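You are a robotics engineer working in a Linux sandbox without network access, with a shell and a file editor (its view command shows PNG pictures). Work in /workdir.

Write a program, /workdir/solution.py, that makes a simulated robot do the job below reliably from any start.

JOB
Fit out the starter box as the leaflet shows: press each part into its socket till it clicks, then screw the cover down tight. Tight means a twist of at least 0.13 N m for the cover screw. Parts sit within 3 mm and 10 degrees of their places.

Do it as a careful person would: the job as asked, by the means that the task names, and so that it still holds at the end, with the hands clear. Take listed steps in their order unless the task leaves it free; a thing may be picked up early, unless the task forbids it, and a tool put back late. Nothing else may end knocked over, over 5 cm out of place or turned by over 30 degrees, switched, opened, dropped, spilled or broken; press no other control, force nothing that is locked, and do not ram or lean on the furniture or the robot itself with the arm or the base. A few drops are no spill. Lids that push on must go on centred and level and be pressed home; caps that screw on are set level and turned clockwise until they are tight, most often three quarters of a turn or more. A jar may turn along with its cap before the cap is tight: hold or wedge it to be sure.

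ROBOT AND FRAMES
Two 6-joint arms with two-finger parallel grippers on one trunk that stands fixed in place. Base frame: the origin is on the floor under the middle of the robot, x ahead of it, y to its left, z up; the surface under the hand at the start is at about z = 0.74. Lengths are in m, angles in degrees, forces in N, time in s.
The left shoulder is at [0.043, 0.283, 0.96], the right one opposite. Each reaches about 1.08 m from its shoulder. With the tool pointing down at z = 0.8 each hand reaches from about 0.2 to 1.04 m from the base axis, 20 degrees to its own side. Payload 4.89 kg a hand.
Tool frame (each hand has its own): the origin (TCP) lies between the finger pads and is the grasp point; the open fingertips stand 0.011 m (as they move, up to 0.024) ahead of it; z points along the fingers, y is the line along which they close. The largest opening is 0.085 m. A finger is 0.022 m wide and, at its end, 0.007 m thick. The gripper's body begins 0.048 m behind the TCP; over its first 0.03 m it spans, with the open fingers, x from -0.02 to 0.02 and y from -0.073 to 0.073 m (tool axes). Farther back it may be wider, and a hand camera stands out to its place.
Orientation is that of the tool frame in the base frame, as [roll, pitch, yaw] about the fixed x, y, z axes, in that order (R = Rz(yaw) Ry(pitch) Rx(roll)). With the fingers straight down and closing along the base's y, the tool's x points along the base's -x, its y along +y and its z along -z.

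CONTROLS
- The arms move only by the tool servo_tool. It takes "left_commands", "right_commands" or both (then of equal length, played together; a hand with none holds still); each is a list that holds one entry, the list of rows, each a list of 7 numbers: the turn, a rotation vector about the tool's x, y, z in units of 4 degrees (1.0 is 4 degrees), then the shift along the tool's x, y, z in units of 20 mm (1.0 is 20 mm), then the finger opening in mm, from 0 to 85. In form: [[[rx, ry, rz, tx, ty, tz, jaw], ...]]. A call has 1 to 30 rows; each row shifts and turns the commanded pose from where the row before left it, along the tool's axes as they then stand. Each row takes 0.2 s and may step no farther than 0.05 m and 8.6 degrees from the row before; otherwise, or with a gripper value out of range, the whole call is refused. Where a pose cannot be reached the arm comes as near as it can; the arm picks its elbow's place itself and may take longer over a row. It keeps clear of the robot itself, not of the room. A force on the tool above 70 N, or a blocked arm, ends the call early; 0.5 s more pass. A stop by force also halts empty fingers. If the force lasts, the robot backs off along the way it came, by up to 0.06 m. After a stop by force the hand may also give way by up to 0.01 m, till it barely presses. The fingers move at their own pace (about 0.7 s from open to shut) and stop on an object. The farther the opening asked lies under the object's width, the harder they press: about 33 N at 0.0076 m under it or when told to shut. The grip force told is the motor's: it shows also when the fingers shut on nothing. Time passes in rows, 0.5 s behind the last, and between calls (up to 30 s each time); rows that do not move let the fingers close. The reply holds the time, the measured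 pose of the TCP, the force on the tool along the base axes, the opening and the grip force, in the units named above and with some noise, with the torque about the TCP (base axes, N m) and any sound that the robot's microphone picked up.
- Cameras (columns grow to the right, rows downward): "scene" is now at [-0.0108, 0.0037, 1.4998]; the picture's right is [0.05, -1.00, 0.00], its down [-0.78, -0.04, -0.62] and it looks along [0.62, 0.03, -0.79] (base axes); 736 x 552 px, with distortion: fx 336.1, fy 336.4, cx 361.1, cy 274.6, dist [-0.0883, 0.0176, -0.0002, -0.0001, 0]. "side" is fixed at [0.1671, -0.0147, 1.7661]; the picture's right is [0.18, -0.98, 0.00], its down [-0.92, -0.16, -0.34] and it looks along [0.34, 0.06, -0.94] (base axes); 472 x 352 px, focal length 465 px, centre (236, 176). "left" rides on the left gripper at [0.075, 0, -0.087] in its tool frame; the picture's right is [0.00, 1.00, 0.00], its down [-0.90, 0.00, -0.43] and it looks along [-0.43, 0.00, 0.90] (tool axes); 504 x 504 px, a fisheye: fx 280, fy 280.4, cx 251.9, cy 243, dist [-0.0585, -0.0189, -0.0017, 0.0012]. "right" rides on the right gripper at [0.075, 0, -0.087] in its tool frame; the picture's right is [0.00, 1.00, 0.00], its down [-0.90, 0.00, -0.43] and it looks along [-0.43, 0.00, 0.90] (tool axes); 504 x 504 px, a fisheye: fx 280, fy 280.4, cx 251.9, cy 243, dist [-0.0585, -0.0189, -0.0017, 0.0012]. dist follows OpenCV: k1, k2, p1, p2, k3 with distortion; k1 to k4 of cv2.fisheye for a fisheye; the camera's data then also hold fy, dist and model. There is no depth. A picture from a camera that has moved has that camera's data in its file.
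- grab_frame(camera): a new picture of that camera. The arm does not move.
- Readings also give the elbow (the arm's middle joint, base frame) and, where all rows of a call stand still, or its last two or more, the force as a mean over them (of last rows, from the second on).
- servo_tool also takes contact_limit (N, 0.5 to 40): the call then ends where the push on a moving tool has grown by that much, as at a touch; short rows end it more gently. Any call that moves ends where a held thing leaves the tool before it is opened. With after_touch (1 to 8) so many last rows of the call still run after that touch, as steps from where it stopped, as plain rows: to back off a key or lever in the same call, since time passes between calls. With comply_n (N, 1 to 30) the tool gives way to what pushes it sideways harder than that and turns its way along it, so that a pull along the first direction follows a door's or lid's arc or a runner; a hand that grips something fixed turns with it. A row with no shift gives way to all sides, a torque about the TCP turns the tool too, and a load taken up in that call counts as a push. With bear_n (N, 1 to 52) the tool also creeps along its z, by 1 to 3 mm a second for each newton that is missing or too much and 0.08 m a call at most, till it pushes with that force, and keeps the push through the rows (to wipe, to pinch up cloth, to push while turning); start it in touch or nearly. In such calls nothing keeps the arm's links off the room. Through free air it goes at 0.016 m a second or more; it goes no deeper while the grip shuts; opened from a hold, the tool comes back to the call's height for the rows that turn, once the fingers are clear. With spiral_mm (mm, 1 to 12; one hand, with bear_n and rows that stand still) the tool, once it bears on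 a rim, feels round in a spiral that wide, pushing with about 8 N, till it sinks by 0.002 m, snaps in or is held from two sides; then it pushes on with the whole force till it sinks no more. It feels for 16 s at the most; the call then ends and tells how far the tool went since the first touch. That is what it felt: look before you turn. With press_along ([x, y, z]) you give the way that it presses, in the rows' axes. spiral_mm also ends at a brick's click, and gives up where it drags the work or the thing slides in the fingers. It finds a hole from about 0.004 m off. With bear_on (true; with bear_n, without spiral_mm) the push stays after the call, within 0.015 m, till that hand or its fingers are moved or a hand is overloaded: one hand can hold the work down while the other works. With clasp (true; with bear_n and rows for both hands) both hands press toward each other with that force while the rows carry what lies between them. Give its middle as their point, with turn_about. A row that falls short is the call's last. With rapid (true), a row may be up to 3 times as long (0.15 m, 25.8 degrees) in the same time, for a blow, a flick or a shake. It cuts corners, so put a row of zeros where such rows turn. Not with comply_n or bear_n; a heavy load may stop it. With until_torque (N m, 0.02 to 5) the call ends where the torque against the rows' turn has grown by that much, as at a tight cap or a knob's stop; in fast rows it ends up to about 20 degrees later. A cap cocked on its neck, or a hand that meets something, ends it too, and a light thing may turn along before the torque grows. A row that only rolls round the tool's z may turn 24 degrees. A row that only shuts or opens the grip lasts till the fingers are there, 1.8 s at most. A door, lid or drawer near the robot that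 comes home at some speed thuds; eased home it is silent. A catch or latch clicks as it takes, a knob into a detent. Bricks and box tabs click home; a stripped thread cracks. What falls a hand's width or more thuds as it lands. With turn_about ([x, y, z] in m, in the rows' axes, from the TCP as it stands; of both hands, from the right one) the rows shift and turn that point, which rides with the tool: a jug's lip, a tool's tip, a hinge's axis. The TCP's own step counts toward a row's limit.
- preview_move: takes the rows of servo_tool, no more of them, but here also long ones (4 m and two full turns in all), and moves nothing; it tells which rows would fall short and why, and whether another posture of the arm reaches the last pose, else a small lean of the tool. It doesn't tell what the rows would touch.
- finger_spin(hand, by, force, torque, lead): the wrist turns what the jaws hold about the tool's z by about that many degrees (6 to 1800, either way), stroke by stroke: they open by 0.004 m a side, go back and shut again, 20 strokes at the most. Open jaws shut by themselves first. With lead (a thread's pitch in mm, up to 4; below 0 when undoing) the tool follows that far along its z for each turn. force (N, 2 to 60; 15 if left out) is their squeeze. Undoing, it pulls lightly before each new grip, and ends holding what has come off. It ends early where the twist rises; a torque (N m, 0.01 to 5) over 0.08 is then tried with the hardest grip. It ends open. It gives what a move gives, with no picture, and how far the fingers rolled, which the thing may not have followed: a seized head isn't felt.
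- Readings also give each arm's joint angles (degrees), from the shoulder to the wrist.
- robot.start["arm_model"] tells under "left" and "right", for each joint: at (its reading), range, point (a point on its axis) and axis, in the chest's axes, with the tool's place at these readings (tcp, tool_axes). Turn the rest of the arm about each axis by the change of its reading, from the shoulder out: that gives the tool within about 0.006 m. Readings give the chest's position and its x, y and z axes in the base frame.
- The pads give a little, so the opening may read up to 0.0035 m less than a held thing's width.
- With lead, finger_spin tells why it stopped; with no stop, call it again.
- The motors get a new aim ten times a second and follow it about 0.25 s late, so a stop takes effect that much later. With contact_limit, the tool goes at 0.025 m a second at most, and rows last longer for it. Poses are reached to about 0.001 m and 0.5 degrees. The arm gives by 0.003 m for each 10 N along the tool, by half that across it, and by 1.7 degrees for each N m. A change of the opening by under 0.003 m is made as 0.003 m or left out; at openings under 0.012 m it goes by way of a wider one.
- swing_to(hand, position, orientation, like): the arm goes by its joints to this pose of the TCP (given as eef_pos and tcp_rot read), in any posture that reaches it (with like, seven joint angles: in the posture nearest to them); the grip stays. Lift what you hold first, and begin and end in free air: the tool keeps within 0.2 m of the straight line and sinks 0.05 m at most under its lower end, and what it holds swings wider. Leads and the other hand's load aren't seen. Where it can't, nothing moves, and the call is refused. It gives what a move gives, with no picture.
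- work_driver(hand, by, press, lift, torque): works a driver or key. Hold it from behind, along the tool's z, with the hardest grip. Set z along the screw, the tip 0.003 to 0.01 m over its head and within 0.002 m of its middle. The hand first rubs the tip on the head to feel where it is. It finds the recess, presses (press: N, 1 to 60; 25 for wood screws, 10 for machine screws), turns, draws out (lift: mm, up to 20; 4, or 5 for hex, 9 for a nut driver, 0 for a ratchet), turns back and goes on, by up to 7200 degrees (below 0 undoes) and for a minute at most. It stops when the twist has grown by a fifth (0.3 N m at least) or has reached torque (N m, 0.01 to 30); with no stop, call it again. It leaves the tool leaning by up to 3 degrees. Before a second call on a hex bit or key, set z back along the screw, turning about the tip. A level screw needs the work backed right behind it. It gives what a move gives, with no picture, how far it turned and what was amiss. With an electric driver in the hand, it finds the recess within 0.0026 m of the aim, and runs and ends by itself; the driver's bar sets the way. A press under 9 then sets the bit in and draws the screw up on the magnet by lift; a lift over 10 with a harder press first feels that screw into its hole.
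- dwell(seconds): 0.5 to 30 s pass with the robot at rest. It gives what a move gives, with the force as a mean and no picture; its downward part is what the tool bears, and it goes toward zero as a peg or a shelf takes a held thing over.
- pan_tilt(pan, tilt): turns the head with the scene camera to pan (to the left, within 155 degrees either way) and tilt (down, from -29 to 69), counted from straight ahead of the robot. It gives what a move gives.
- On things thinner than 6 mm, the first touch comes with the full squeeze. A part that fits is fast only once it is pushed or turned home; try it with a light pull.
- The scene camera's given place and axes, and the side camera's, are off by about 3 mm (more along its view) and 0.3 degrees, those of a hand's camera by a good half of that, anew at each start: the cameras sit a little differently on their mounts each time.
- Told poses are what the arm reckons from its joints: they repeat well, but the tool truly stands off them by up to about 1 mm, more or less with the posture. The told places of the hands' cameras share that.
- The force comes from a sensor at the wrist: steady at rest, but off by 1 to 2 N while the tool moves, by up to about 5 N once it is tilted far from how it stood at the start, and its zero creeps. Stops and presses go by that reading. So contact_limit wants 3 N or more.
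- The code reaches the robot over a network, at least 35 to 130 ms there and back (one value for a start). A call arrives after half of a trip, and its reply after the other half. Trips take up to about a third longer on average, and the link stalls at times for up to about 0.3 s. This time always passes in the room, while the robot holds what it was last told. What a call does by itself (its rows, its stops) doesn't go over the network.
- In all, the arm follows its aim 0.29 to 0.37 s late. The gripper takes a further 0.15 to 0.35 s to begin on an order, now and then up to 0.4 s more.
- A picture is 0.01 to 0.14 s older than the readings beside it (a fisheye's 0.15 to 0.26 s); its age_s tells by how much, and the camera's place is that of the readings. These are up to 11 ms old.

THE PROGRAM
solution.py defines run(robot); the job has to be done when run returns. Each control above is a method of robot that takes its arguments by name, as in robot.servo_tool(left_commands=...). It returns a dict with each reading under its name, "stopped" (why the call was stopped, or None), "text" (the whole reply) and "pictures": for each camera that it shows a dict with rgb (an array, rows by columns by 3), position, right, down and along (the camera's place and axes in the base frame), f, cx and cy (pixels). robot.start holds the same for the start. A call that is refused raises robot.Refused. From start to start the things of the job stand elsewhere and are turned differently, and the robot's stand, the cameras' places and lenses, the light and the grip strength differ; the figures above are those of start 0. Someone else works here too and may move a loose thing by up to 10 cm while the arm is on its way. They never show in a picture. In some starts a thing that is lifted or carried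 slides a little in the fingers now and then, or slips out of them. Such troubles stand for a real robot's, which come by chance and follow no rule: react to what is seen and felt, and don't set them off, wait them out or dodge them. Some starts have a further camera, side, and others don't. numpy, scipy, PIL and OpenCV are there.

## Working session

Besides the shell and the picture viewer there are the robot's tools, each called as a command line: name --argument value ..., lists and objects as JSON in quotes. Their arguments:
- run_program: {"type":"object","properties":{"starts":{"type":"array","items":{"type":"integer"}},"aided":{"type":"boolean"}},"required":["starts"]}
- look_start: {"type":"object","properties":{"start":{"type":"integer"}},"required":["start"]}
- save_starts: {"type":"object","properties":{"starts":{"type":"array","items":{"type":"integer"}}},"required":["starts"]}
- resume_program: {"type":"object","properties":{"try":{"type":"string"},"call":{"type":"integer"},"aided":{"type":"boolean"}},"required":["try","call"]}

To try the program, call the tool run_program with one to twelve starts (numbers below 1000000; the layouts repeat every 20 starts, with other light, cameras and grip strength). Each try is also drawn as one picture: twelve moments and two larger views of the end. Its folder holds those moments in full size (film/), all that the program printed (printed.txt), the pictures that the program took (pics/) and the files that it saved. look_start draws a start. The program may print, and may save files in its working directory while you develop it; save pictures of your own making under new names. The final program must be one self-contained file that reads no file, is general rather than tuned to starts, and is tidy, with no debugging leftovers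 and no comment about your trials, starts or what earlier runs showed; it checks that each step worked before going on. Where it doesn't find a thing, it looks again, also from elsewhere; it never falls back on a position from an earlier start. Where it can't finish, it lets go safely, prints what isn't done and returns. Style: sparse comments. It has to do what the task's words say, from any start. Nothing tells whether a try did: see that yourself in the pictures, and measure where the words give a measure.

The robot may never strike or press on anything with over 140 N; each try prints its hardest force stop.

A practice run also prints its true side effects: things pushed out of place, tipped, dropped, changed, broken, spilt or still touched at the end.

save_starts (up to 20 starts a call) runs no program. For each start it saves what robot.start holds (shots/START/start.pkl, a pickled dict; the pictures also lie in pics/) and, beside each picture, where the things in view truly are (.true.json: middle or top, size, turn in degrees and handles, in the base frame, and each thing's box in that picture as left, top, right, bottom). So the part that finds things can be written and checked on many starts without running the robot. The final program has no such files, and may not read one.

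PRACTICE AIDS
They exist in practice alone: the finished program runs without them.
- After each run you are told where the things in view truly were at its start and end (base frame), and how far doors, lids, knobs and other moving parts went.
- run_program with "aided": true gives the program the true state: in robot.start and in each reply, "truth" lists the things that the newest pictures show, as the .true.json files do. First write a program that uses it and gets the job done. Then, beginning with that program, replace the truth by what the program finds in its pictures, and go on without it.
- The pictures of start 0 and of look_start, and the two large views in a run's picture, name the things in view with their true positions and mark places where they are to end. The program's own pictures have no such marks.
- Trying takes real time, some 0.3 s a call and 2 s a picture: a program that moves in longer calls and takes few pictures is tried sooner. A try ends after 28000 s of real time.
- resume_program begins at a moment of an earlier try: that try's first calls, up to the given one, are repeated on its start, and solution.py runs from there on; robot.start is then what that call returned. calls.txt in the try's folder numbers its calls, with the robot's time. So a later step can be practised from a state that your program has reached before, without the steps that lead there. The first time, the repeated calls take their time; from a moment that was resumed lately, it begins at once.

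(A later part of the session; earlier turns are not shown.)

View /workdir/tmp/a.png

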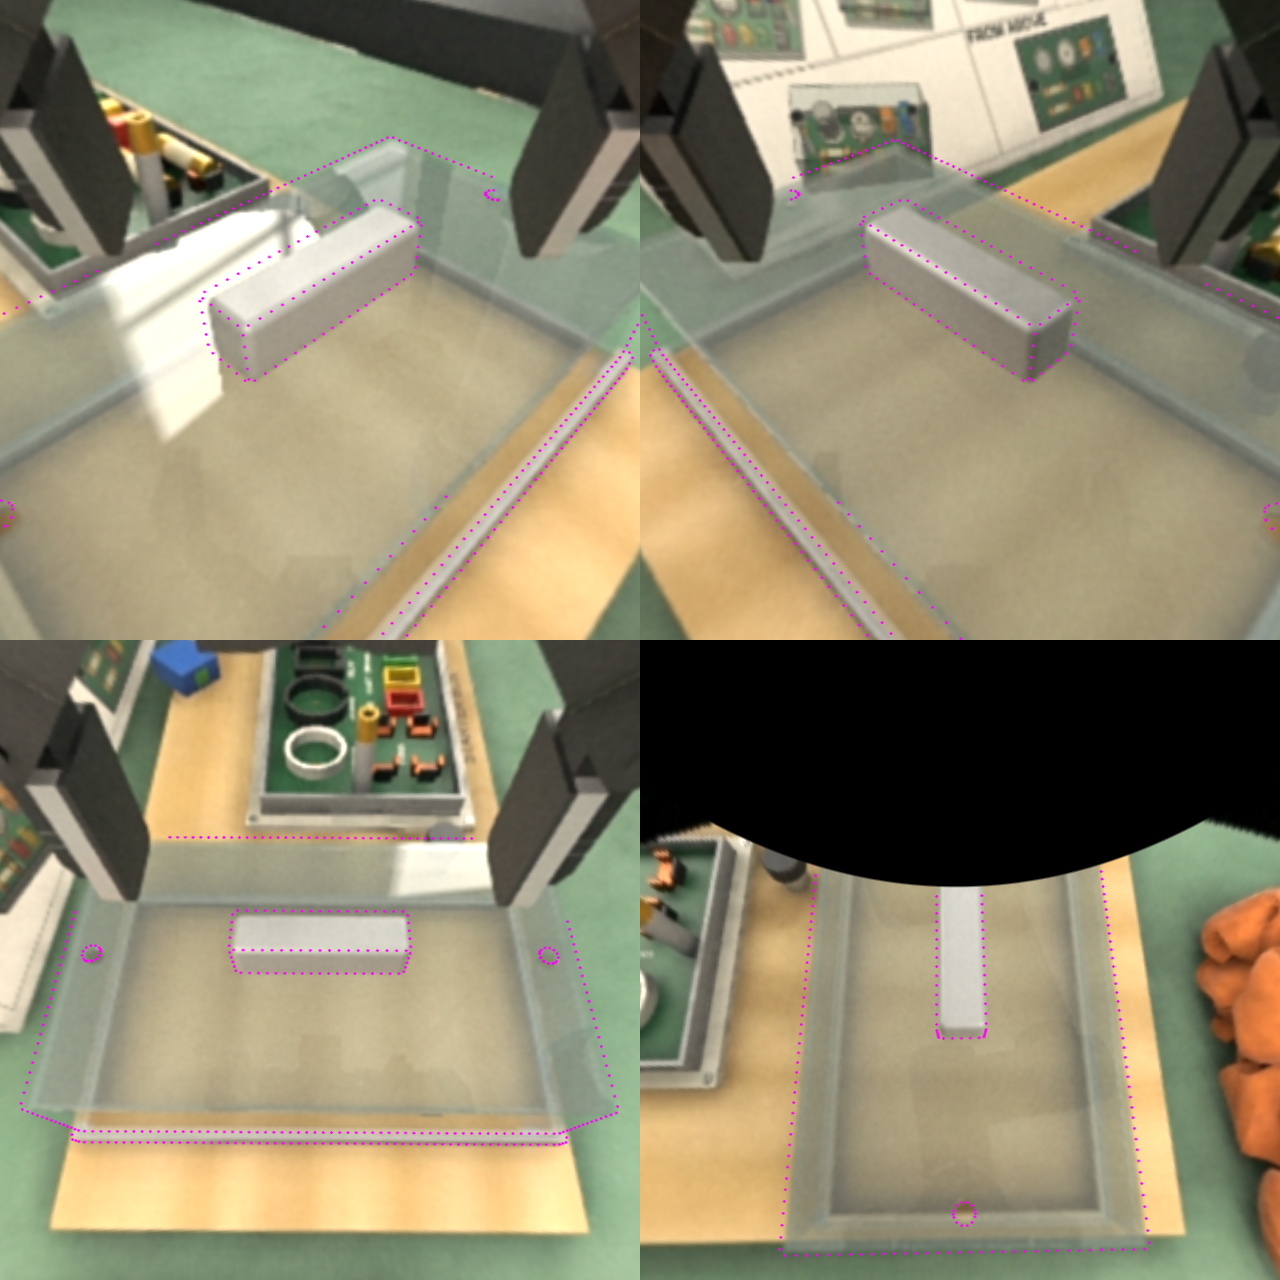

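```bash
cd /workdir && wc -l src/*.py dev/wrap.py && cat build.sh && cat src/a_geom.py src/b_model.py
```

```text
  201 src/a_geom.py
  111 src/b_model.py
  230 src/c_vision.py
  146 src/d_find.py
  157 src/e_hand.py
   83 src/f_plan.py
  388 src/g_job.py
   66 dev/wrap.py
 1382 total
cd /workdir; cat src/*.py > solution.py; [ "$1" = final ] || cat dev/wrap.py $1 >> solution.py; python -c "import ast;ast.parse(open('solution.py').read())"; wc -l solution.py
"""Fit out the starter box: press the parts into their sockets, put the cover on, screw it down.

Lengths are in mm and poses are 4 x 4 matrices in the robot's base frame.
"""
from collections import namedtuple
from functools import cache

import cv2
import numpy as np
from scipy.linalg import block_diag, inv
from scipy.ndimage import gaussian_filter
from scipy.spatial.transform import Rotation

X, Y, Z = np.eye(3)
RNG = np.random.default_rng(1)


# ---------------------------------------------------------------- geometry

def unit(v):
    return v / (np.linalg.norm(v, axis=-1, keepdims=True) + 1e-12)


def turn(vector):
    """Rotation matrices for rotation vectors in degrees."""
    vector = np.asarray(vector, float)
    return Rotation.from_rotvec(vector.reshape(-1, 3), degrees=True).as_matrix().reshape(vector.shape + (3,))


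def angle(a, b):
    return np.degrees(np.arccos(np.clip(((a[..., :3, :3] * b[..., :3, :3]).sum((-1, -2)) - 1) / 2, -1, 1)))


def pose(p=(0, 0, 0), R=np.eye(3)):
    p, R = np.asarray(p, float), np.asarray(R, float)
    T = np.zeros(np.broadcast_shapes(p.shape[:-1], R.shape[:-2]) + (4, 4))
    T[..., :3, :3], T[..., :3, 3], T[..., 3, 3] = R, p, 1
    return T


def spin(vector):
    return pose(R=turn(vector))


def raised(T, height):
    return pose(height * Z) @ T


def nudged(T, step):
    """Shift by step[:3] and turn about the pose's own origin by step[3:], both in base axes."""
    return pose(T[..., :3, 3] + step[..., :3], turn(step[..., 3:]) @ T[..., :3, :3])


def place(T, points):
    return np.asarray(points, float) @ np.swapaxes(T[..., :3, :3], -1, -2) + T[..., None, :3, 3]


def grid(*axes):
    return np.stack(np.meshgrid(*axes, indexing='ij'), -1).reshape(-1, len(axes)).astype(float)


def mids(length, step):
    n = max(1, int(round(length / step)))
    return (np.arange(n) + 0.5) / n


class Solid:
    """A convex body spanned by stacked rings of corners."""

    def __init__(self, rings, colour):
        self.rings, self.colour = np.array(rings, float), colour
        self.corners = self.rings.reshape(-1, 3)
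        r, after = self.rings, np.roll(self.rings, -1, 1)
        side = unit(np.cross(after[1:] - r[:-1], r[1:] - after[:-1]))
        cap = unit(np.cross(r[0, 1] - r[0, 0], r[0, 2] - r[0, 1]))
        self.normals = np.vstack([side.reshape(-1, 3), -cap, cap])
        self.offsets = (self.corners @ self.normals.T).max(0)
        self.low, self.high = self.corners.min(0), self.corners.max(0)
        bands = np.concatenate([[side[0] * 0 - cap], side, [side[0] * 0 + cap]])
        self.edges = np.concatenate([np.stack(e, -2).reshape(-1, 4, 3) for e in (
            (r, after, bands[:-1], bands[1:]), (r[:-1], r[1:], side, np.roll(side, 1, 1)))])
        self.quads = list(np.stack([r[:-1], after[:-1], after[1:], r[1:]], -2).reshape(-1, 4, 3))
        for ring in (r[0, ::-1], r[-1]):
            fan = [np.array([ring.mean(0), a, b, ring.mean(0)]) for a, b in zip(ring, np.roll(ring, -1, 0))]
            self.quads += [ring] if len(ring) == 4 else fan

    def at(self, T):
        return Solid(place(T, self.rings), self.colour)

    def gap(self, points):
        return (points @ self.normals.T - self.offsets).max(-1)

    def hides(self, points, eye, grow):
        a, b = points @ self.normals.T - self.offsets - grow, self.normals @ eye - self.offsets - grow
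        t = a / (a - b + 1e-12)
        return ~((a > 0) & (b > 0)).any(1) & (np.where(a > 0, t, 0).max(1) < np.where(b > 0, t, 1).min(1))

    def skin(self, step):
        """Points all over the surface, and their outward normals scaled by area."""
        points, normals = [], []
        for a, b, c, d in self.quads:
            u, v = grid(mids(np.linalg.norm(b - a), step), mids(np.linalg.norm(c - b), step)).T[..., None]
            points.append(a + u * (b - a) + v * (d - a) + u * v * (a - b + c - d))
            normals.append(np.cross(b - a + v * (a - b + c - d), d - a + u * (a - b + c - d)) / len(u))
        return np.vstack(points), np.vstack(normals)

    def wire(self, step):
        """Points along the edges, each with its stretch of the edge and the normals of its two faces."""
        rows = []
        for a, b, n, m in self.edges:
            us = mids(np.linalg.norm(b - a), step)
            rows += [(a + u * (b - a), (b - a) / len(us), n, m) for u in us]
        return np.array(rows)


def slab(levels, colour=None, at=(0, 0)):
    """Rectangular solid from (z, length along x, length along y) levels."""
    signs = np.array([[1, -1], [1, 1], [-1, 1], [-1, -1]]) / 2
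    return Solid([np.c_[signs * (sx, sy) + at, [z] * 4] for z, sx, sy in levels], colour)


def box(sx, sy, z0, z1, colour=None, at=(0, 0)):
    return slab([(z0, sx, sy), (z1, sx, sy)], colour, at)


def lathe(levels, colour=None, at=(0, 0), n=24):
    """Round solid from (z, radius) levels."""
    a = np.arange(n) * 2 * np.pi / n
    return Solid([np.c_[r * np.cos(a) + at[0], r * np.sin(a) + at[1], [z] * n] for z, r in levels], colour)


def rod(r, z0, z1, colour=None, at=(0, 0), n=24):
    return lathe([(z0, r), (z1, r)], colour, at, n)


class Thing:
    """Solids that move together. Those with a colour are the ones looked for in pictures."""

    def __init__(self, name, solids, T=None):
        self.name, self.solids, self.T = name, solids, T
        self.marks = [s for s in solids if s.colour]
        self.corners = np.vstack([s.corners for s in solids])
        self.low, self.high, self.size = self.corners.min(0), self.corners.max(0), np.linalg.norm(self.corners, axis=1).max()

    @cache
    def shell(self):
        return np.vstack([s.skin(max(3, self.size / 15))[0] for s in self.solids] + [s.corners for s in self.solids])

    @cache
    def wire(self, step):
        return np.concatenate([s.wire(step) for s in self.marks])

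    @cache
    def patches(self):
        """Each colour with the points and normals of the outer surface that has it."""
        parts = {}
        for solid in self.marks:
            points, normals = solid.skin(max(4.5, np.linalg.norm(solid.high - solid.low) / 16))
            free = np.all([s.gap(points + unit(normals)) > 0 for s in self.solids], 0)
            parts.setdefault(solid.colour, []).append(np.c_[points, normals][free])
        return [(colour, *np.hsplit(np.vstack(rows), 2)) for colour, rows in parts.items()]


def inside(columns, low, high):
    x, y, z = columns
    return np.flatnonzero((z < high[2]) & (z > low[2]) & (x > low[0]) & (x < high[0]) & (y > low[1]) & (y < high[1]))


def gap(things, points, most=10):
    """How far each point is from the nearest thing (negative inside), up to most."""
    flat = np.ascontiguousarray(points.reshape(-1, 3).T)
    out = np.full(flat.shape[1], float(most))
    low, high = flat.min(1, initial=1e9) - most, flat.max(1, initial=-1e9) + most
    for thing in things:
        R, p = thing.T[:3, :3], thing.T[:3, 3]
        if (p + thing.size > low).all() and (p - thing.size < high).all():
            local = R.T @ flat - (R.T @ p)[:, None]
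            near = inside(local, thing.low - most, thing.high + most)
            local = local[:, near]
            for s in thing.solids if len(near) else ():
                k = inside(local, s.low - most, s.high + most)
                if len(k):
                    out[near[k]] = np.minimum(out[near[k]], (s.normals @ local[:, k] - s.offsets[:, None]).max(0))
    return out.reshape(points.shape[:-1])


def hidden(things, points, eye, grow=0.0):
    out = np.zeros(len(points), bool)
    for thing in things if len(points) else ():
        R, p = thing.T[:3, :3], thing.T[:3, 3]
        local, e = (points - p) @ R, (eye - p) @ R
        ray = e - local
        length = (ray * ray).sum(1)
        for s in thing.solids:
            to = (s.low + s.high) / 2 - local
            miss = to - ray * np.clip((to * ray).sum(1) / length, 0, 1)[:, None]
            near = np.flatnonzero(~out & ((miss * miss).sum(1) < (np.linalg.norm(s.high - s.low) / 2 + 2) ** 2))
            if len(near):
                out[near] = s.hides(local[near], e, grow)
    return out


# ---------------------------------------------------------------- the kit
# The base's and the board's origin is the middle of the base, on the board's top.

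TABLE, FLOOR, POST = -17, 12, 72
CLIPS = [(-44.6, 58.2), (-15.2, 58.2)]
CRADLES = [(25, -262), (25, -316)]
HOLDERS = [(-47, 147), (-47, -155)]
HOLES = [(0, 98), (0, -98)]


def socket(sx, sy, rim, colour, at):
    return [box(sx + 6.6, sy + 6.6, FLOOR, rim, colour, at), box(sx + 0.6, sy + 0.6, rim, rim + 0.05, 'pcb', at)]


def ring(r, colour, at):
    return [rod(r + 3.7, FLOOR, 22, colour, at, 32), rod(r + 0.4, 22, 22.05, 'pcb', at, 32)]


def base_solids():
    solids = [box(124, 214, 0, FLOOR, 'pcb'), box(138, 228, 0, FLOOR - 1)]
    for side in (-1, 1):
        solids += [box(3, 220, FLOOR, 22, 'white', (63.5 * side, 0)), box(130, 3, FLOOR, 22, 'white', (0, 108.5 * side))]
        for x, y in CLIPS:
            solids += [box(21, 9, FLOOR, 26, at=(x, y + 19.5 * side)), box(12, 3, FLOOR, 24, at=(x, y + 27.3 * side))]
    for at in HOLES:
        solids += [rod(6.3, FLOOR, 56, None, at, 12), rod(6.3, 56, POST, 'brass', at)]
    for y, colour in ((10, 'red'), (-18, 'yellow'), (-46, 'green')):
        solids += socket(20, 14, 20, colour, (-34, y))
    solids += socket(30, 16, 21, 'grey', (-33, -77)) + socket(36, 18, 21, 'grey', (30, -74))
    return solids + [box(38.3, 28.6, FLOOR, 21, 'grey', (28, -38))] + ring(17, 'white', (30, 64)) + ring(20, 'grey', (30, 10))


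def board_solids():
    solids = [box(240, 700, TABLE, 0, 'wood', (25, 0)), box(900, 1500, TABLE - 30, TABLE, at=(50, 0)), box(144, 234, 0, 6)]
    solids += [box(900, 50, TABLE, 900, at=(50, -725)), box(50, 1500, TABLE, 900, at=(465, 0))]
    solids += [rod(7.5, 0, 15, None, at, 12) for at in HOLDERS]
    return solids + [box(6, 20, 0, 9, at=(x + dx, y)) for dx in (-17, 17) for x, y in CRADLES]


def leaflet_solids():
    """The leaning sheet with its prop, and the strip of table that shows at its foot."""
    levels = [[(back, -210, z), (back, 210, z), (front, 210, z), (front, -210, z)] for z, front, back in ((0, -95, 96), (265, 50, 53))]
    return [Solid(levels, 'white'), box(30, 420, -1, 0, 'table', (-110, 0))]


def plug(sx, sy, height, colour):
    return slab([(-height / 2, sx - 1.6, sy - 1.6), (0.8 - height / 2, sx, sy), (height / 2, sx, sy)], colour)


def badge(x, sx, sy, z, beside, contrast):
    """Points on the mark at a part's top end, points beside it, and the least contrast between them."""
    mark = grid(x + np.linspace(-sx, sx, 7) / 2, np.linspace(-sy, sy, 3) / 2, [z])
    return mark, (mark + np.c_[beside, [0] * len(beside)][:, None]).reshape(-1, 3) if beside else None, contrast


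HALF_TURN = spin([0 * Z, 180 * Z])
FULL_TURN = spin(np.arange(0, 360, 15)[:, None] * Z)
FLIPS = spin([0 * X, 180 * X])


class Part(Thing):
    """A loose thing, drawn upright about the middle of its first solid, by which it is gripped.

    The body is what its pose is fitted by, the trim tells its ends and sides apart. seat is its place in the base's
    frame, twins are the turns that leave it alike, lean is how far the tool may lean when putting it there.
    """

    def __init__(self, name, body, seat, twins, trim=(), mark=None, lean=2):
        super().__init__(name, [*body, *trim])
        self.body, self.trim = Thing(name, body), Thing(name, trim) if trim else None
        self.seat, self.twins, self.mark, self.lean = seat, twins, mark, lean
        self.half, self.round = body[0].high, len(body[0].rings[0]) > 4
        self.seated, self.last, self.gripped = False, None, 0


def fuses():
    body = [rod(7, -13, 13, 'cream'), rod(7, 13, 25.5, 'brass'), rod(7, -25.5, -13, 'brass')]
    twins = (FULL_TURN[:, None] @ FLIPS).reshape(-1, 4, 4)
    return [Part('fuse', body, pose((*at, 23), turn(90 * X)), twins, lean=17) for at in CLIPS]


def plugs():
    def part(name, body, x, y, twins, trim=(), mark=None):
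        return Part(name, [body], pose((x, y, FLOOR + body.high[2])), twins, trim, mark)

    def jumper(colour, y, contrast):
        return part(colour + ' jumper', plug(20, 14, 24, colour), -34, y, HALF_TURN,
                    mark=badge(0, 10, 1.5, 12, [(0, 4.3), (0, -4.3)], contrast))

    keyed = HALF_TURN[:1]
    switch = lathe([(-14, 19.2), (-13.2, 19.9), (2, 19.9), (10, 18.4), (14, 14.5)], 'white', n=48)
    nipple = rod(2.5, 20, 32, 'brass', n=8).at(pose((0, 0, -4), turn(-90 * Y)))
    can = lathe([(-26, 16.2), (-25.2, 17), (26, 17)], 'black', n=24)
    return [jumper('green', -46, 0.2), jumper('yellow', -18, 0.1), jumper('red', 10, 0.2),
            part('breaker', plug(30, 16, 30, 'grey'), -33, -77, HALF_TURN, [rod(4, 17, 23, 'red', n=12)]),
            part('air switch', switch, 30, 10, keyed, [nipple], badge(0, 3, 3, 14, [(0, 9), (0, -9), (9, 0), (-9, 0)], 0.4)),
            part('capacitor', can, 30, 64, FULL_TURN, mark=badge(0, 16, 16, 26, [], 0.8)),
            part('relay', plug(28, 22, 36, 'orange'), 29.7, -38, keyed, [box(3.5, 4, -18, 18, 'orange', (-15.75, 0))],
                 badge(-8.5, 3, 8, 18, [(8.5, 0), (15, 0)], 0.3)),
            part('surge module', plug(36, 18, 42, 'blue'), 30, -74, HALF_TURN, mark=badge(0, 6, 7, 21, [(12, 0), (-12, 0)], 0.3))]


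def cover():
    body = [box(70, 18, -10, 10, 'white'), box(220, 130, -62, -10, 'white'), box(227, 137, -72, -62, 'white')]
    body += [rod(4, -10, -9.9, 'white', (y, x), 12) for x, y in HOLES]
    return Part('cover', body, pose((0, 0, 86), turn(90 * Z)), HALF_TURN)


def screws():
    return [Part('screw', [rod(10.7, -6, 6, 'black')], pose((*at, 90)), FULL_TURN, [rod(3, -22, -6, 'white', n=8)]) for at in HOLES]
```

```bash
cd /workdir && cat src/c_vision.py src/d_find.py
```

```text
# ---------------------------------------------------------------- pictures

# name: (colour in full light, deepest shade, gloss)
PAINTS = {
    'wood': ((240, 195, 128), 0.3, 10), 'table': ((132, 161, 126), 0.15, 6), 'pcb': ((56, 103, 65), 0.3, 21),
    'red': ((248, 64, 54), 0.22, 32), 'yellow': ((280, 222, 35), 0.2, 45), 'green': ((86, 181, 88), 0.2, 26),
    'orange': ((272, 144, 36), 0.22, 24), 'blue': ((64, 110, 190), 0.22, 22), 'brass': ((228, 172, 60), 0.3, 24),
    'cream': ((284, 260, 209), 0.6, 12), 'white': ((275, 259, 235), 0.35, 18), 'grey': ((118, 116, 112), 0.3, 18),
    'black': ((73, 70, 64), 0.3, 18)}
GROUNDS = {'wood': (200, 165, 110), 'table': (118, 146, 118)}


def paint_tables():
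    """For each paint, how well each of 64 x 64 x 64 colours speaks for it."""
    density, n = {}, 200000
    for name, (colour, deepest, gloss) in PAINTS.items():
        shade = RNG.uniform(deepest, 1, (n, 1))
        bounce = np.exp((1 - shade) * RNG.random((n, 2)) @ [[0.17, 0, -0.28], [-0.14, 0, -0.1]])
        rgb = (shade * colour * bounce + RNG.exponential(gloss, (n, 1)) * (1, 0.96, 0.88)) * RNG.normal(1, 0.02, (n, 3))
        counts = np.bincount(np.clip(rgb / 5, 0, 63).astype(int) @ (4096, 64, 1), minlength=64 ** 3)
        density[name] = gaussian_filter(counts.reshape(64, 64, 64) / n, 0.5).ravel()
    rival = {name: d * (1.5 if name in GROUNDS else 0.15) for name, d in density.items()}
    total = sum(rival.values()) + 1e-6
    return {name: np.float32(d / (d + total - rival[name])) for name, d in density.items()}


PAINT_TABLES = paint_tables()


class Camera:
    """What is learnt about a camera: its colour gains and how it really sits on its mount."""

    def __init__(self):
        self.gain, self.mount = np.ones(3, np.float32), np.eye(4)


class Shot:
    def __init__(self, picture, camera, fingers=None):
        """fingers: whether the hand's fingers are wide open, to mask them; None for no mask."""
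        u, _, vt = np.linalg.svd(np.array([picture['right'], picture['down'], picture['along']], float).T)
        self.told, self.camera = pose(np.array(picture['position']) * 1000, u @ vt), camera
        self.focal = np.array([picture['f'], picture.get('fy', picture['f'])], np.float32)
        self.centre = np.array([picture['cx'], picture['cy']], np.float32)
        self.dist, self.fisheye = [float(k) for k in picture.get('dist', [0] * 4)], picture.get('model') == 'fisheye'
        self.rgb = cv2.GaussianBlur(picture['rgb'].astype(np.float32), (0, 0), 0.6)
        self.clear = np.zeros(self.rgb.shape[:2], np.float32)
        self.clear[2:-2, 2:-2] = 1
        if fingers is not None:
            v, u = np.indices(self.clear.shape)
            x, y = abs(u - self.centre[0]) / self.focal[0], (v - self.centre[1]) / self.focal[1]
            between = (x < 0.3) & (y + 0.9 * x < 0.74) & (y < 0.55) & fingers
            self.clear *= (np.hypot(x, y) < 0.92) & ((y < 0.12) | between)
        self.maps = {}

    @property
    def T(self):
        return self.told @ self.camera.mount

    @property
    def eye(self):
        return self.T[:3, 3]

    def project(self, points):
        T, k = self.T.astype(points.dtype), self.dist
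        q = (points - T[:3, 3]) @ T[:3, :3]
        r = np.sqrt(q[..., 0] ** 2 + q[..., 1] ** 2) + 1e-6
        a = np.minimum(np.arctan2(r, q[..., 2]), 1.2) if self.fisheye else np.minimum(r / np.maximum(q[..., 2], 1), 2)
        a2 = a * a
        a = a * (1 + a2 * (k[0] + a2 * (k[1] + (a2 * (k[2] + a2 * k[3]) if self.fisheye else 0))))
        return q[..., :2] * (a / r)[..., None] * self.focal + self.centre

    def colours(self, uv):
        return lookup(self.rgb, uv) * self.camera.gain

    def paint(self, name, blur=0):
        """How likely each pixel shows that paint; 0 where the hand or the lens's rim is."""
        if (name, blur) not in self.maps:
            if blur:
                image = cv2.GaussianBlur(self.paint(name), (0, 0), blur)
            else:
                cells = np.minimum(self.rgb * self.camera.gain / 5, 63).astype(np.int32)
                image = PAINT_TABLES[name][cells[..., 0] * 4096 + cells[..., 1] * 64 + cells[..., 2]] * self.clear
            self.maps[name, blur] = image
        return self.maps[name, blur]

    def ridges(self, blur):
        if blur not in self.maps:
            slope = np.sqrt(sum((cv2.Sobel(self.rgb * self.camera.gain, -1, dx, 1 - dx) ** 2).sum(2) for dx in (0, 1))) / 8
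            self.maps[blur] = cv2.GaussianBlur(slope / (slope + 14) * self.clear, (0, 0), blur)
        return self.maps[blur]

    def sees(self, points, things, grow=0.0):
        seen = lookup(self.clear, self.project(points)) > 0.99
        lifted = points[seen] + unit(self.eye - points[seen]) * 0.3
        seen[seen] = ~hidden(things, lifted, self.eye, grow)
        return seen


def lookup(image, uv):
    flat = np.asarray(uv, np.float32).reshape(-1, 2)
    padded = np.zeros((len(flat) // 256 + 1, 256, 2), np.float32)
    padded.reshape(-1, 2)[:len(flat)] = flat
    values = cv2.remap(image, padded, None, cv2.INTER_LINEAR)
    return values.reshape((-1,) + image.shape[2:])[:len(flat)].reshape(uv.shape[:-1] + image.shape[2:])


def balance(shots, points, things, paint):
    """Set the camera's gains so that these points of a known surface get its colour."""
    seen = np.vstack([lookup(s.rgb, s.project(points[s.sees(points, things)])) for s in shots])
    if len(seen) > 20:
        shots[0].camera.gain = np.float32(GROUNDS[paint] / np.median(seen, 0))
        for shot in shots:
            shot.maps.clear()


def coverage(thing, shots, poses, blur):
    """For each pose, how well the thing's colours fill its outline, from about -1 to 1."""
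    score, area = np.zeros(len(poses)), 0
    for colour, points, normals in thing.patches():
        points = place(poses, points).astype(np.float32)
        for shot in shots:
            towards = np.einsum('nij,ni->nj', poses[:, :3, :3], unit(shot.eye - poses[:, :3, 3]))
            values = lookup(2 * shot.paint(colour, blur) - shot.clear, shot.project(points))
            score += (np.maximum(towards @ normals.T, 0) * values).sum(1)
            area += np.linalg.norm(normals, axis=1).sum() / 4
    return score / area


def outlining(thing, shots, poses, blur):
    """For each pose, how much contrast there is along the thing's outline."""
    wire, score = thing.wire(max(5, thing.size / 12)), 0
    for shot in shots:
        towards = np.einsum('nij,ni->nj', poses[:, :3, :3], unit(shot.eye - poses[:, :3, 3]))
        i, k = np.nonzero((towards @ wire[:, 2].T) * (towards @ wire[:, 3].T) < 0)
        points = np.einsum('nij,nj->ni', poses[i, :3, :3], wire[k, 0]) + poses[i, :3, 3]
        values, lengths = lookup(shot.ridges(blur), shot.project(points.astype(np.float32))), np.linalg.norm(wire[k, 1], axis=1)
        score += np.bincount(i, values * lengths, len(poses)) / (np.bincount(i, lengths, len(poses)) + 1e-6)
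    return score / len(shots)


def climb(thing, shots, others, poses, spread, keep, rounds, blur=2):
    """Improve the best of these poses by random steps of that spread. Best first."""
    def merit(poses, blur):
        sunk = -gap(others, place(poses, thing.solids[0].corners[::1 + len(thing.solids[0].corners) // 24]), 0).min(1)
        return coverage(thing, shots, poses, blur) + 2 * outlining(thing, shots, poses, blur) - 0.04 * np.maximum(sunk - 2, 0)

    poses = poses[np.argsort(-np.concatenate([merit(poses[i:i + 600], blur) for i in range(0, len(poses), 600)]))[:keep]]
    for scale in np.geomspace(1, 0.15, rounds):
        steps = RNG.normal(size=(len(poses), 20, 6)) * spread * scale * (RNG.random((len(poses), 20, 6)) < 0.6)
        steps[:, 0] = 0
        tries = nudged(poses[:, None], steps)
        scores = merit(tries.reshape(-1, 4, 4), blur if scale > 0.5 else blur / 2).reshape(len(poses), -1)
        poses = tries[np.arange(len(poses)), scores.argmax(1)]
    return poses[np.argsort(-scores.max(1))]


def visible_edges(thing, shot, others):
    wire = thing.wire(max(2, thing.size / 40))
    points, (along, a, b) = place(thing.T, wire[:, 0]), np.moveaxis(wire[:, 1:] @ thing.T[:3, :3].T, 1, 0)
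    towards = unit(shot.eye - points)
    fa, fb = (a * towards).sum(1), (b * towards).sum(1)
    keep = (fa * fb < 0) | ((np.minimum(fa, fb) > 0.2) & ((a * b).sum(1) < 0.5))
    keep[keep] = shot.sees(points[keep] + unit(a + b)[keep] * 0.2, [thing]) & shot.sees(points[keep], others, -1)
    return points[keep], unit(along[keep])


def edge_offsets(shot, points, along, reach):
    """How many pixels off the nearest strong edge is, how strong, and how it moves with the point."""
    uv = shot.project(points)
    tangent = unit(shot.project(points + along * 0.1) - uv)
    normal = tangent[:, ::-1] * (1, -1)
    steps = np.arange(-reach - 1.5, reach + 1.6, 0.5)
    line = uv[:, None] + steps[:, None] * normal[:, None]
    profile = sum(shot.colours(line + k * tangent[:, None]) for k in (-1.2, 0, 1.2)) / 3
    slope = np.linalg.norm(profile[:, 4:] - profile[:, :-4], axis=2) / 2
    before, here, after = slope[:, :-2], slope[:, 1:-1], slope[:, 2:]
    steps = steps[3:-3]
    merit = np.sqrt(here) * ((here >= before) & (here > after)) * np.exp(-(steps / reach) ** 2)
    at = np.arange(len(points)), merit.argmax(1)
    fine = 0.25 * (after - before)[at] / np.maximum((2 * here - before - after)[at], 1e-6)
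    strength = np.clip((here[at] - 3) / 10, 0, 1) * (merit[at] > 0)
    moves = np.stack([((shot.project(points + 0.1 * e) - uv) * normal).sum(1) * 10 for e in np.eye(3)], 1)
    return steps[at[1]] + np.clip(fine, -0.25, 0.25), strength, moves


def refine(thing, shots, others, spread, reaches=(4, 3, 2, 2), calibrate=False, axes=np.eye(3)):
    """Move the thing, and with calibrate the camera's mount, till its edges lie on those in the shots.

    spread is how far the pose may be off along and about the axes. Returns the share of edges that match.
    """
    sigma = block_diag(axes, axes, np.eye(6)) * np.r_[spread, np.array([3, 3, 3, 0.3, 0.3, 0.3]) * calibrate]
    total, share = np.zeros(12), 0
    for reach in reaches:
        rows = []
        for shot in shots:
            points, along = visible_edges(thing, shot, others)
            if len(points):
                offset, strength, moves = edge_offsets(shot, points, along, reach)
                R = shot.T[:3, :3]
                rows.append(np.c_[offset, strength, moves, np.radians(np.cross(points - thing.T[:3, 3], moves)),
                                  -moves @ R, -np.radians(np.cross(points - shot.eye, moves)) @ R])
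        if sum(len(r) for r in rows) < 12:
            return 0
        rows = np.vstack(rows)
        offset, strength, J = rows[:, 0], rows[:, 1], rows[:, 2:] @ sigma
        step = np.zeros(12)
        for _ in range(5):
            weight = strength / (1 + ((offset - J @ step) / (0.25 * reach)) ** 2)
            step = np.linalg.solve(J.T * weight @ J + np.eye(12), J.T * weight @ offset - total)
        total += step
        share = np.mean(np.sqrt(strength) * np.exp(-((offset - J @ step) / 0.8) ** 2))
        thing.T = nudged(thing.T, (sigma @ step)[:6])
        if calibrate:
            shots[0].camera.mount = shots[0].camera.mount @ nudged(np.eye(4), (sigma @ step)[6:])
    return share


def filling(thing, shot, others):
    """How much of the thing shows in the shot, and how much of that has its colour."""
    shown = right = whole = 0
    for colour, points, normals in thing.patches():
        points = place(thing.T, points)
        weight = (normals @ thing.T[:3, :3].T * unit(shot.eye - points)).sum(1)
        points, weight = points[weight > 0], weight[weight > 0]
        seen = weight * (shot.sees(points, [thing]) & shot.sees(points, others, -1))
        whole, shown = whole + weight.sum(), shown + seen.sum()
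        right += seen @ lookup(shot.paint(colour), shot.project(points))
    return shown / whole, right / max(shown, 1e-6)


# ---------------------------------------------------------------- finding things

FLAT = np.array([1, 1, 0, 0, 0, 1])
ANY_TURN = Rotation.random(500, random_state=1).as_matrix()
RESTING = (turn(np.arange(0, 180, 15)[:, None, None] * Z) @ turn([0 * X, 90 * X, 90 * Y])).reshape(-1, 3, 3)


def match(thing, shots, others):
    """How much of what shows of the thing has its colour; None if too little shows."""
    shown, right = np.array([filling(thing, s, others) for s in shots]).T
    return shown @ right / shown.sum() if shown.sum() > 0.5 else None


def levelling(part, R):
    """The least turn (a vector, degrees) that lets the part rest on a flat top."""
    ups = [R[:, 2], unit(Z - R[2, 2] * R[:, 2])] if part.round else list(R.T)
    up = max(ups, key=lambda u: abs(u[2]))
    return unit(np.cross(up * np.sign(up[2]), Z)) * np.degrees(np.arccos(min(1, abs(up[2]))))


def fit(part, shots, others, near):
    """Fit the part's whole pose near a point. Returns how well it fits, from 0 to 1."""
    body = part.body
    shots = sorted((s for s in shots if s.sees(near[None], others, -3)[0]), key=lambda s: np.linalg.norm(s.eye - near))[:6]
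    if len(shots) < 2:
        return 0
    level = climb(body, shots, others, pose(near, RESTING), np.array([6, 6, 6, 0, 0, 0]), 3, 5)
    level = [climb(body, shots, others, pose(level[0, :3, 3], RESTING[k::3]), np.array([3, 3, 3, 0, 0, 10]), 2, 9)[0] for k in range(3)]
    free = climb(body, shots, others, pose(level[0][:3, 3] + RNG.normal(0, 3, (len(ANY_TURN), 3)), ANY_TURN), np.array([4, 4, 4, 14, 14, 14]), 10, 14)
    results = []
    for T in level + list(free):
        corners = place(T, body.solids[0].corners)
        if len(results) < 7 and all(gap([Thing('', body.solids, U)], corners).max() > 1.5 for _, U in results):
            body.T = T
            share = refine(body, shots, others, [3, 3, 3, 6, 6, 6])
            clearance = gap(others, place(body.T, body.shell())).min()
            likely = np.exp(-max(0, abs(clearance) - 2) / 8) * (1 if np.linalg.norm(levelling(part, body.T[:3, :3])) < 5 else 0.9)
            results.append((share * np.sqrt(match(body, shots, others) or 0) * likely, body.T))
    filled = coverage(body, shots, np.array([T for _, T in results]), 1)
    quality, part.T = results[np.argmax([q for q, _ in results] + 1.0 * filled)]
    return quality


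def spots(part, shots, others, area):
    """Places in the area (x, y, z axes of a grid) where all shots show the part's colour, likeliest first."""
    points = grid(*area).astype(np.float32)
    votes = seen = 0
    for shot in shots:
        uv = shot.project(points)
        votes, seen = votes + lookup(shot.paint(part.solids[0].colour, 2.5), uv), seen + lookup(shot.clear, uv)
    score, room = (votes / np.maximum(seen, 2)) ** 2, part.half.min() - 3
    score[score > 0.05] *= gap(others, points[score > 0.05], room + 1) > room
    score = score.reshape([len(a) for a in area])
    score = (score - 0.7 * gaussian_filter(score.max(2), 5)[..., None]).ravel()
    keep = np.flatnonzero(score > 0.08)
    found = []
    while len(keep) and len(found) < 16:
        found.append(points[keep[score[keep].argmax()]].astype(float))
        keep = keep[np.linalg.norm(points[keep] - found[-1], axis=1) > 30]
    return found


def search(part, shots, others, area):
    best = 0, None
    for near in spots(part, shots, others, area):
        best = max(best, (fit(part, shots, others, near), part.T), key=lambda r: r[0])
        if best[0] > 0.5:
            break
    part.T = best[1]
    return best[0]



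def scan(thing, shots, reach, step, spread=FLAT):
    """Find a big thing that stands within reach (x, y, yaw) of its present pose. Returns the share of edges that match."""
    xs, ys, yaws = (np.linspace(-r, r, 1 + int(2 * r / s)) for r, s in zip(reach, (step, step, 6)))
    poses = nudged(thing.T, grid(xs, ys, [0], [0], [0], yaws))
    poses = climb(thing, shots, [], poses, spread * [step, step, step / 2, 3, 3, 4], 24, 12, 5)
    results = []
    for thing.T in climb(thing, shots, [], poses, spread * [4, 4, 2, 1, 1, 1], 8, 8):
        results.append((refine(thing, shots, [], spread * [3, 3, 2, 1, 1, 1], (6, 4, 3, 2)), thing.T))
    share, thing.T = max(results, key=lambda r: r[0])
    return share


def evidence(part, T, shots, others):
    """How much the shots speak for the part's top mark and trim being where pose T has them; 0 if out of sight."""
    votes = [(0, 0.15)]
    for shot in shots:
        if part.trim:
            part.trim.T = part.body.T = T
            shown, right = filling(part.trim, shot, others + [part.body])
            votes.append((2 * right - 0.8, shown))
        if part.mark:
            mark, beside, least = part.mark
            facing = unit(shot.eye - T[:3, 3]) @ T[:3, 2]
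            if facing > 0.3 and shot.sees(place(T, mark), others, -1).mean() > 0.9:
                here = shot.colours(shot.project(place(T, mark))).mean(0)
                if beside is None:
                    contrast = np.log(here / PAINTS['black'][0] / (0.45 + 0.55 * max(T[2, 2], 0))).mean() * 1.7
                else:
                    there = np.median(shot.colours(shot.project(place(T, beside))), 0)
                    contrast = np.linalg.norm(np.log((here + 20) / (there + 20)))
                votes.append((min(contrast / least - 1, 1.5), 2 * facing ** 2))
    vote, weight = np.array(votes).T
    return vote @ weight / weight.sum()


def orient(part, shots, others):
    """Of the poses that the body leaves open, take the one that the marks show."""
    if part.mark or part.trim:
        turns = spin(np.arange(0, 360, 5)[:, None] * Z) if part.round and len(part.twins) == 1 else HALF_TURN
        poses = (part.T @ FLIPS[:, None] @ turns).reshape(-1, 4, 4)
        part.T = max(poses, key=lambda T: evidence(part, T, shots, others))


def settle(part, shots, others):
    """Make the pose exact, and level if the shots allow it. Returns the share of edges that match."""
    share = refine(part, shots, others, [2, 2, 2, 4, 4, 4])
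    free, levels = part.T, levelling(part, part.T[:3, :3])
    if np.linalg.norm(levels) < 8:
        part.T = nudged(free, np.r_[0, 0, 0, levels])
        level_share = refine(part, shots, others, [2, 2, 2, 0, 0, 4])
        if level_share > 0.92 * share or np.linalg.norm(levels) < 2.5:
            return level_share
        part.T = free
    return share


def heaps(shots, known, area, top):
    """Whatever else hides the table, such as a towel, as upright prisms over the area (x, y, z axes of a grid)."""
    points, bare, seen = grid(*area), 0, 0
    for shot in shots:
        uv, sees = shot.project(points), shot.sees(points, known)
        bare, seen = bare + sees * lookup(shot.paint('table', 1) + shot.paint('wood', 1), uv), seen + sees
    covered = np.uint8((seen >= 2) & (bare < 0.25 * seen) & (gap(known, points, 6) > 5)).reshape(len(area[0]), -1)
    covered = cv2.morphologyEx(cv2.morphologyEx(covered, cv2.MORPH_CLOSE, np.ones((3, 3))), cv2.MORPH_OPEN, np.ones((5, 5)))
    found = []
    for contour in cv2.findContours(covered, cv2.RETR_EXTERNAL, cv2.CHAIN_APPROX_SIMPLE)[0]:
        if cv2.contourArea(contour) > 120:
            j, i = cv2.approxPolyDP(cv2.convexHull(contour, clockwise=True), 0.7, True)[:, 0].T
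            outline = np.c_[area[0][i], area[1][j]]
            rings = [np.c_[outline - outline.mean(0), [z] * len(i)] for z in (0, top)]
            found.append(Thing('cloth', [Solid(rings, None)], pose((*outline.mean(0), area[2][0] - 8))))
    return found
```

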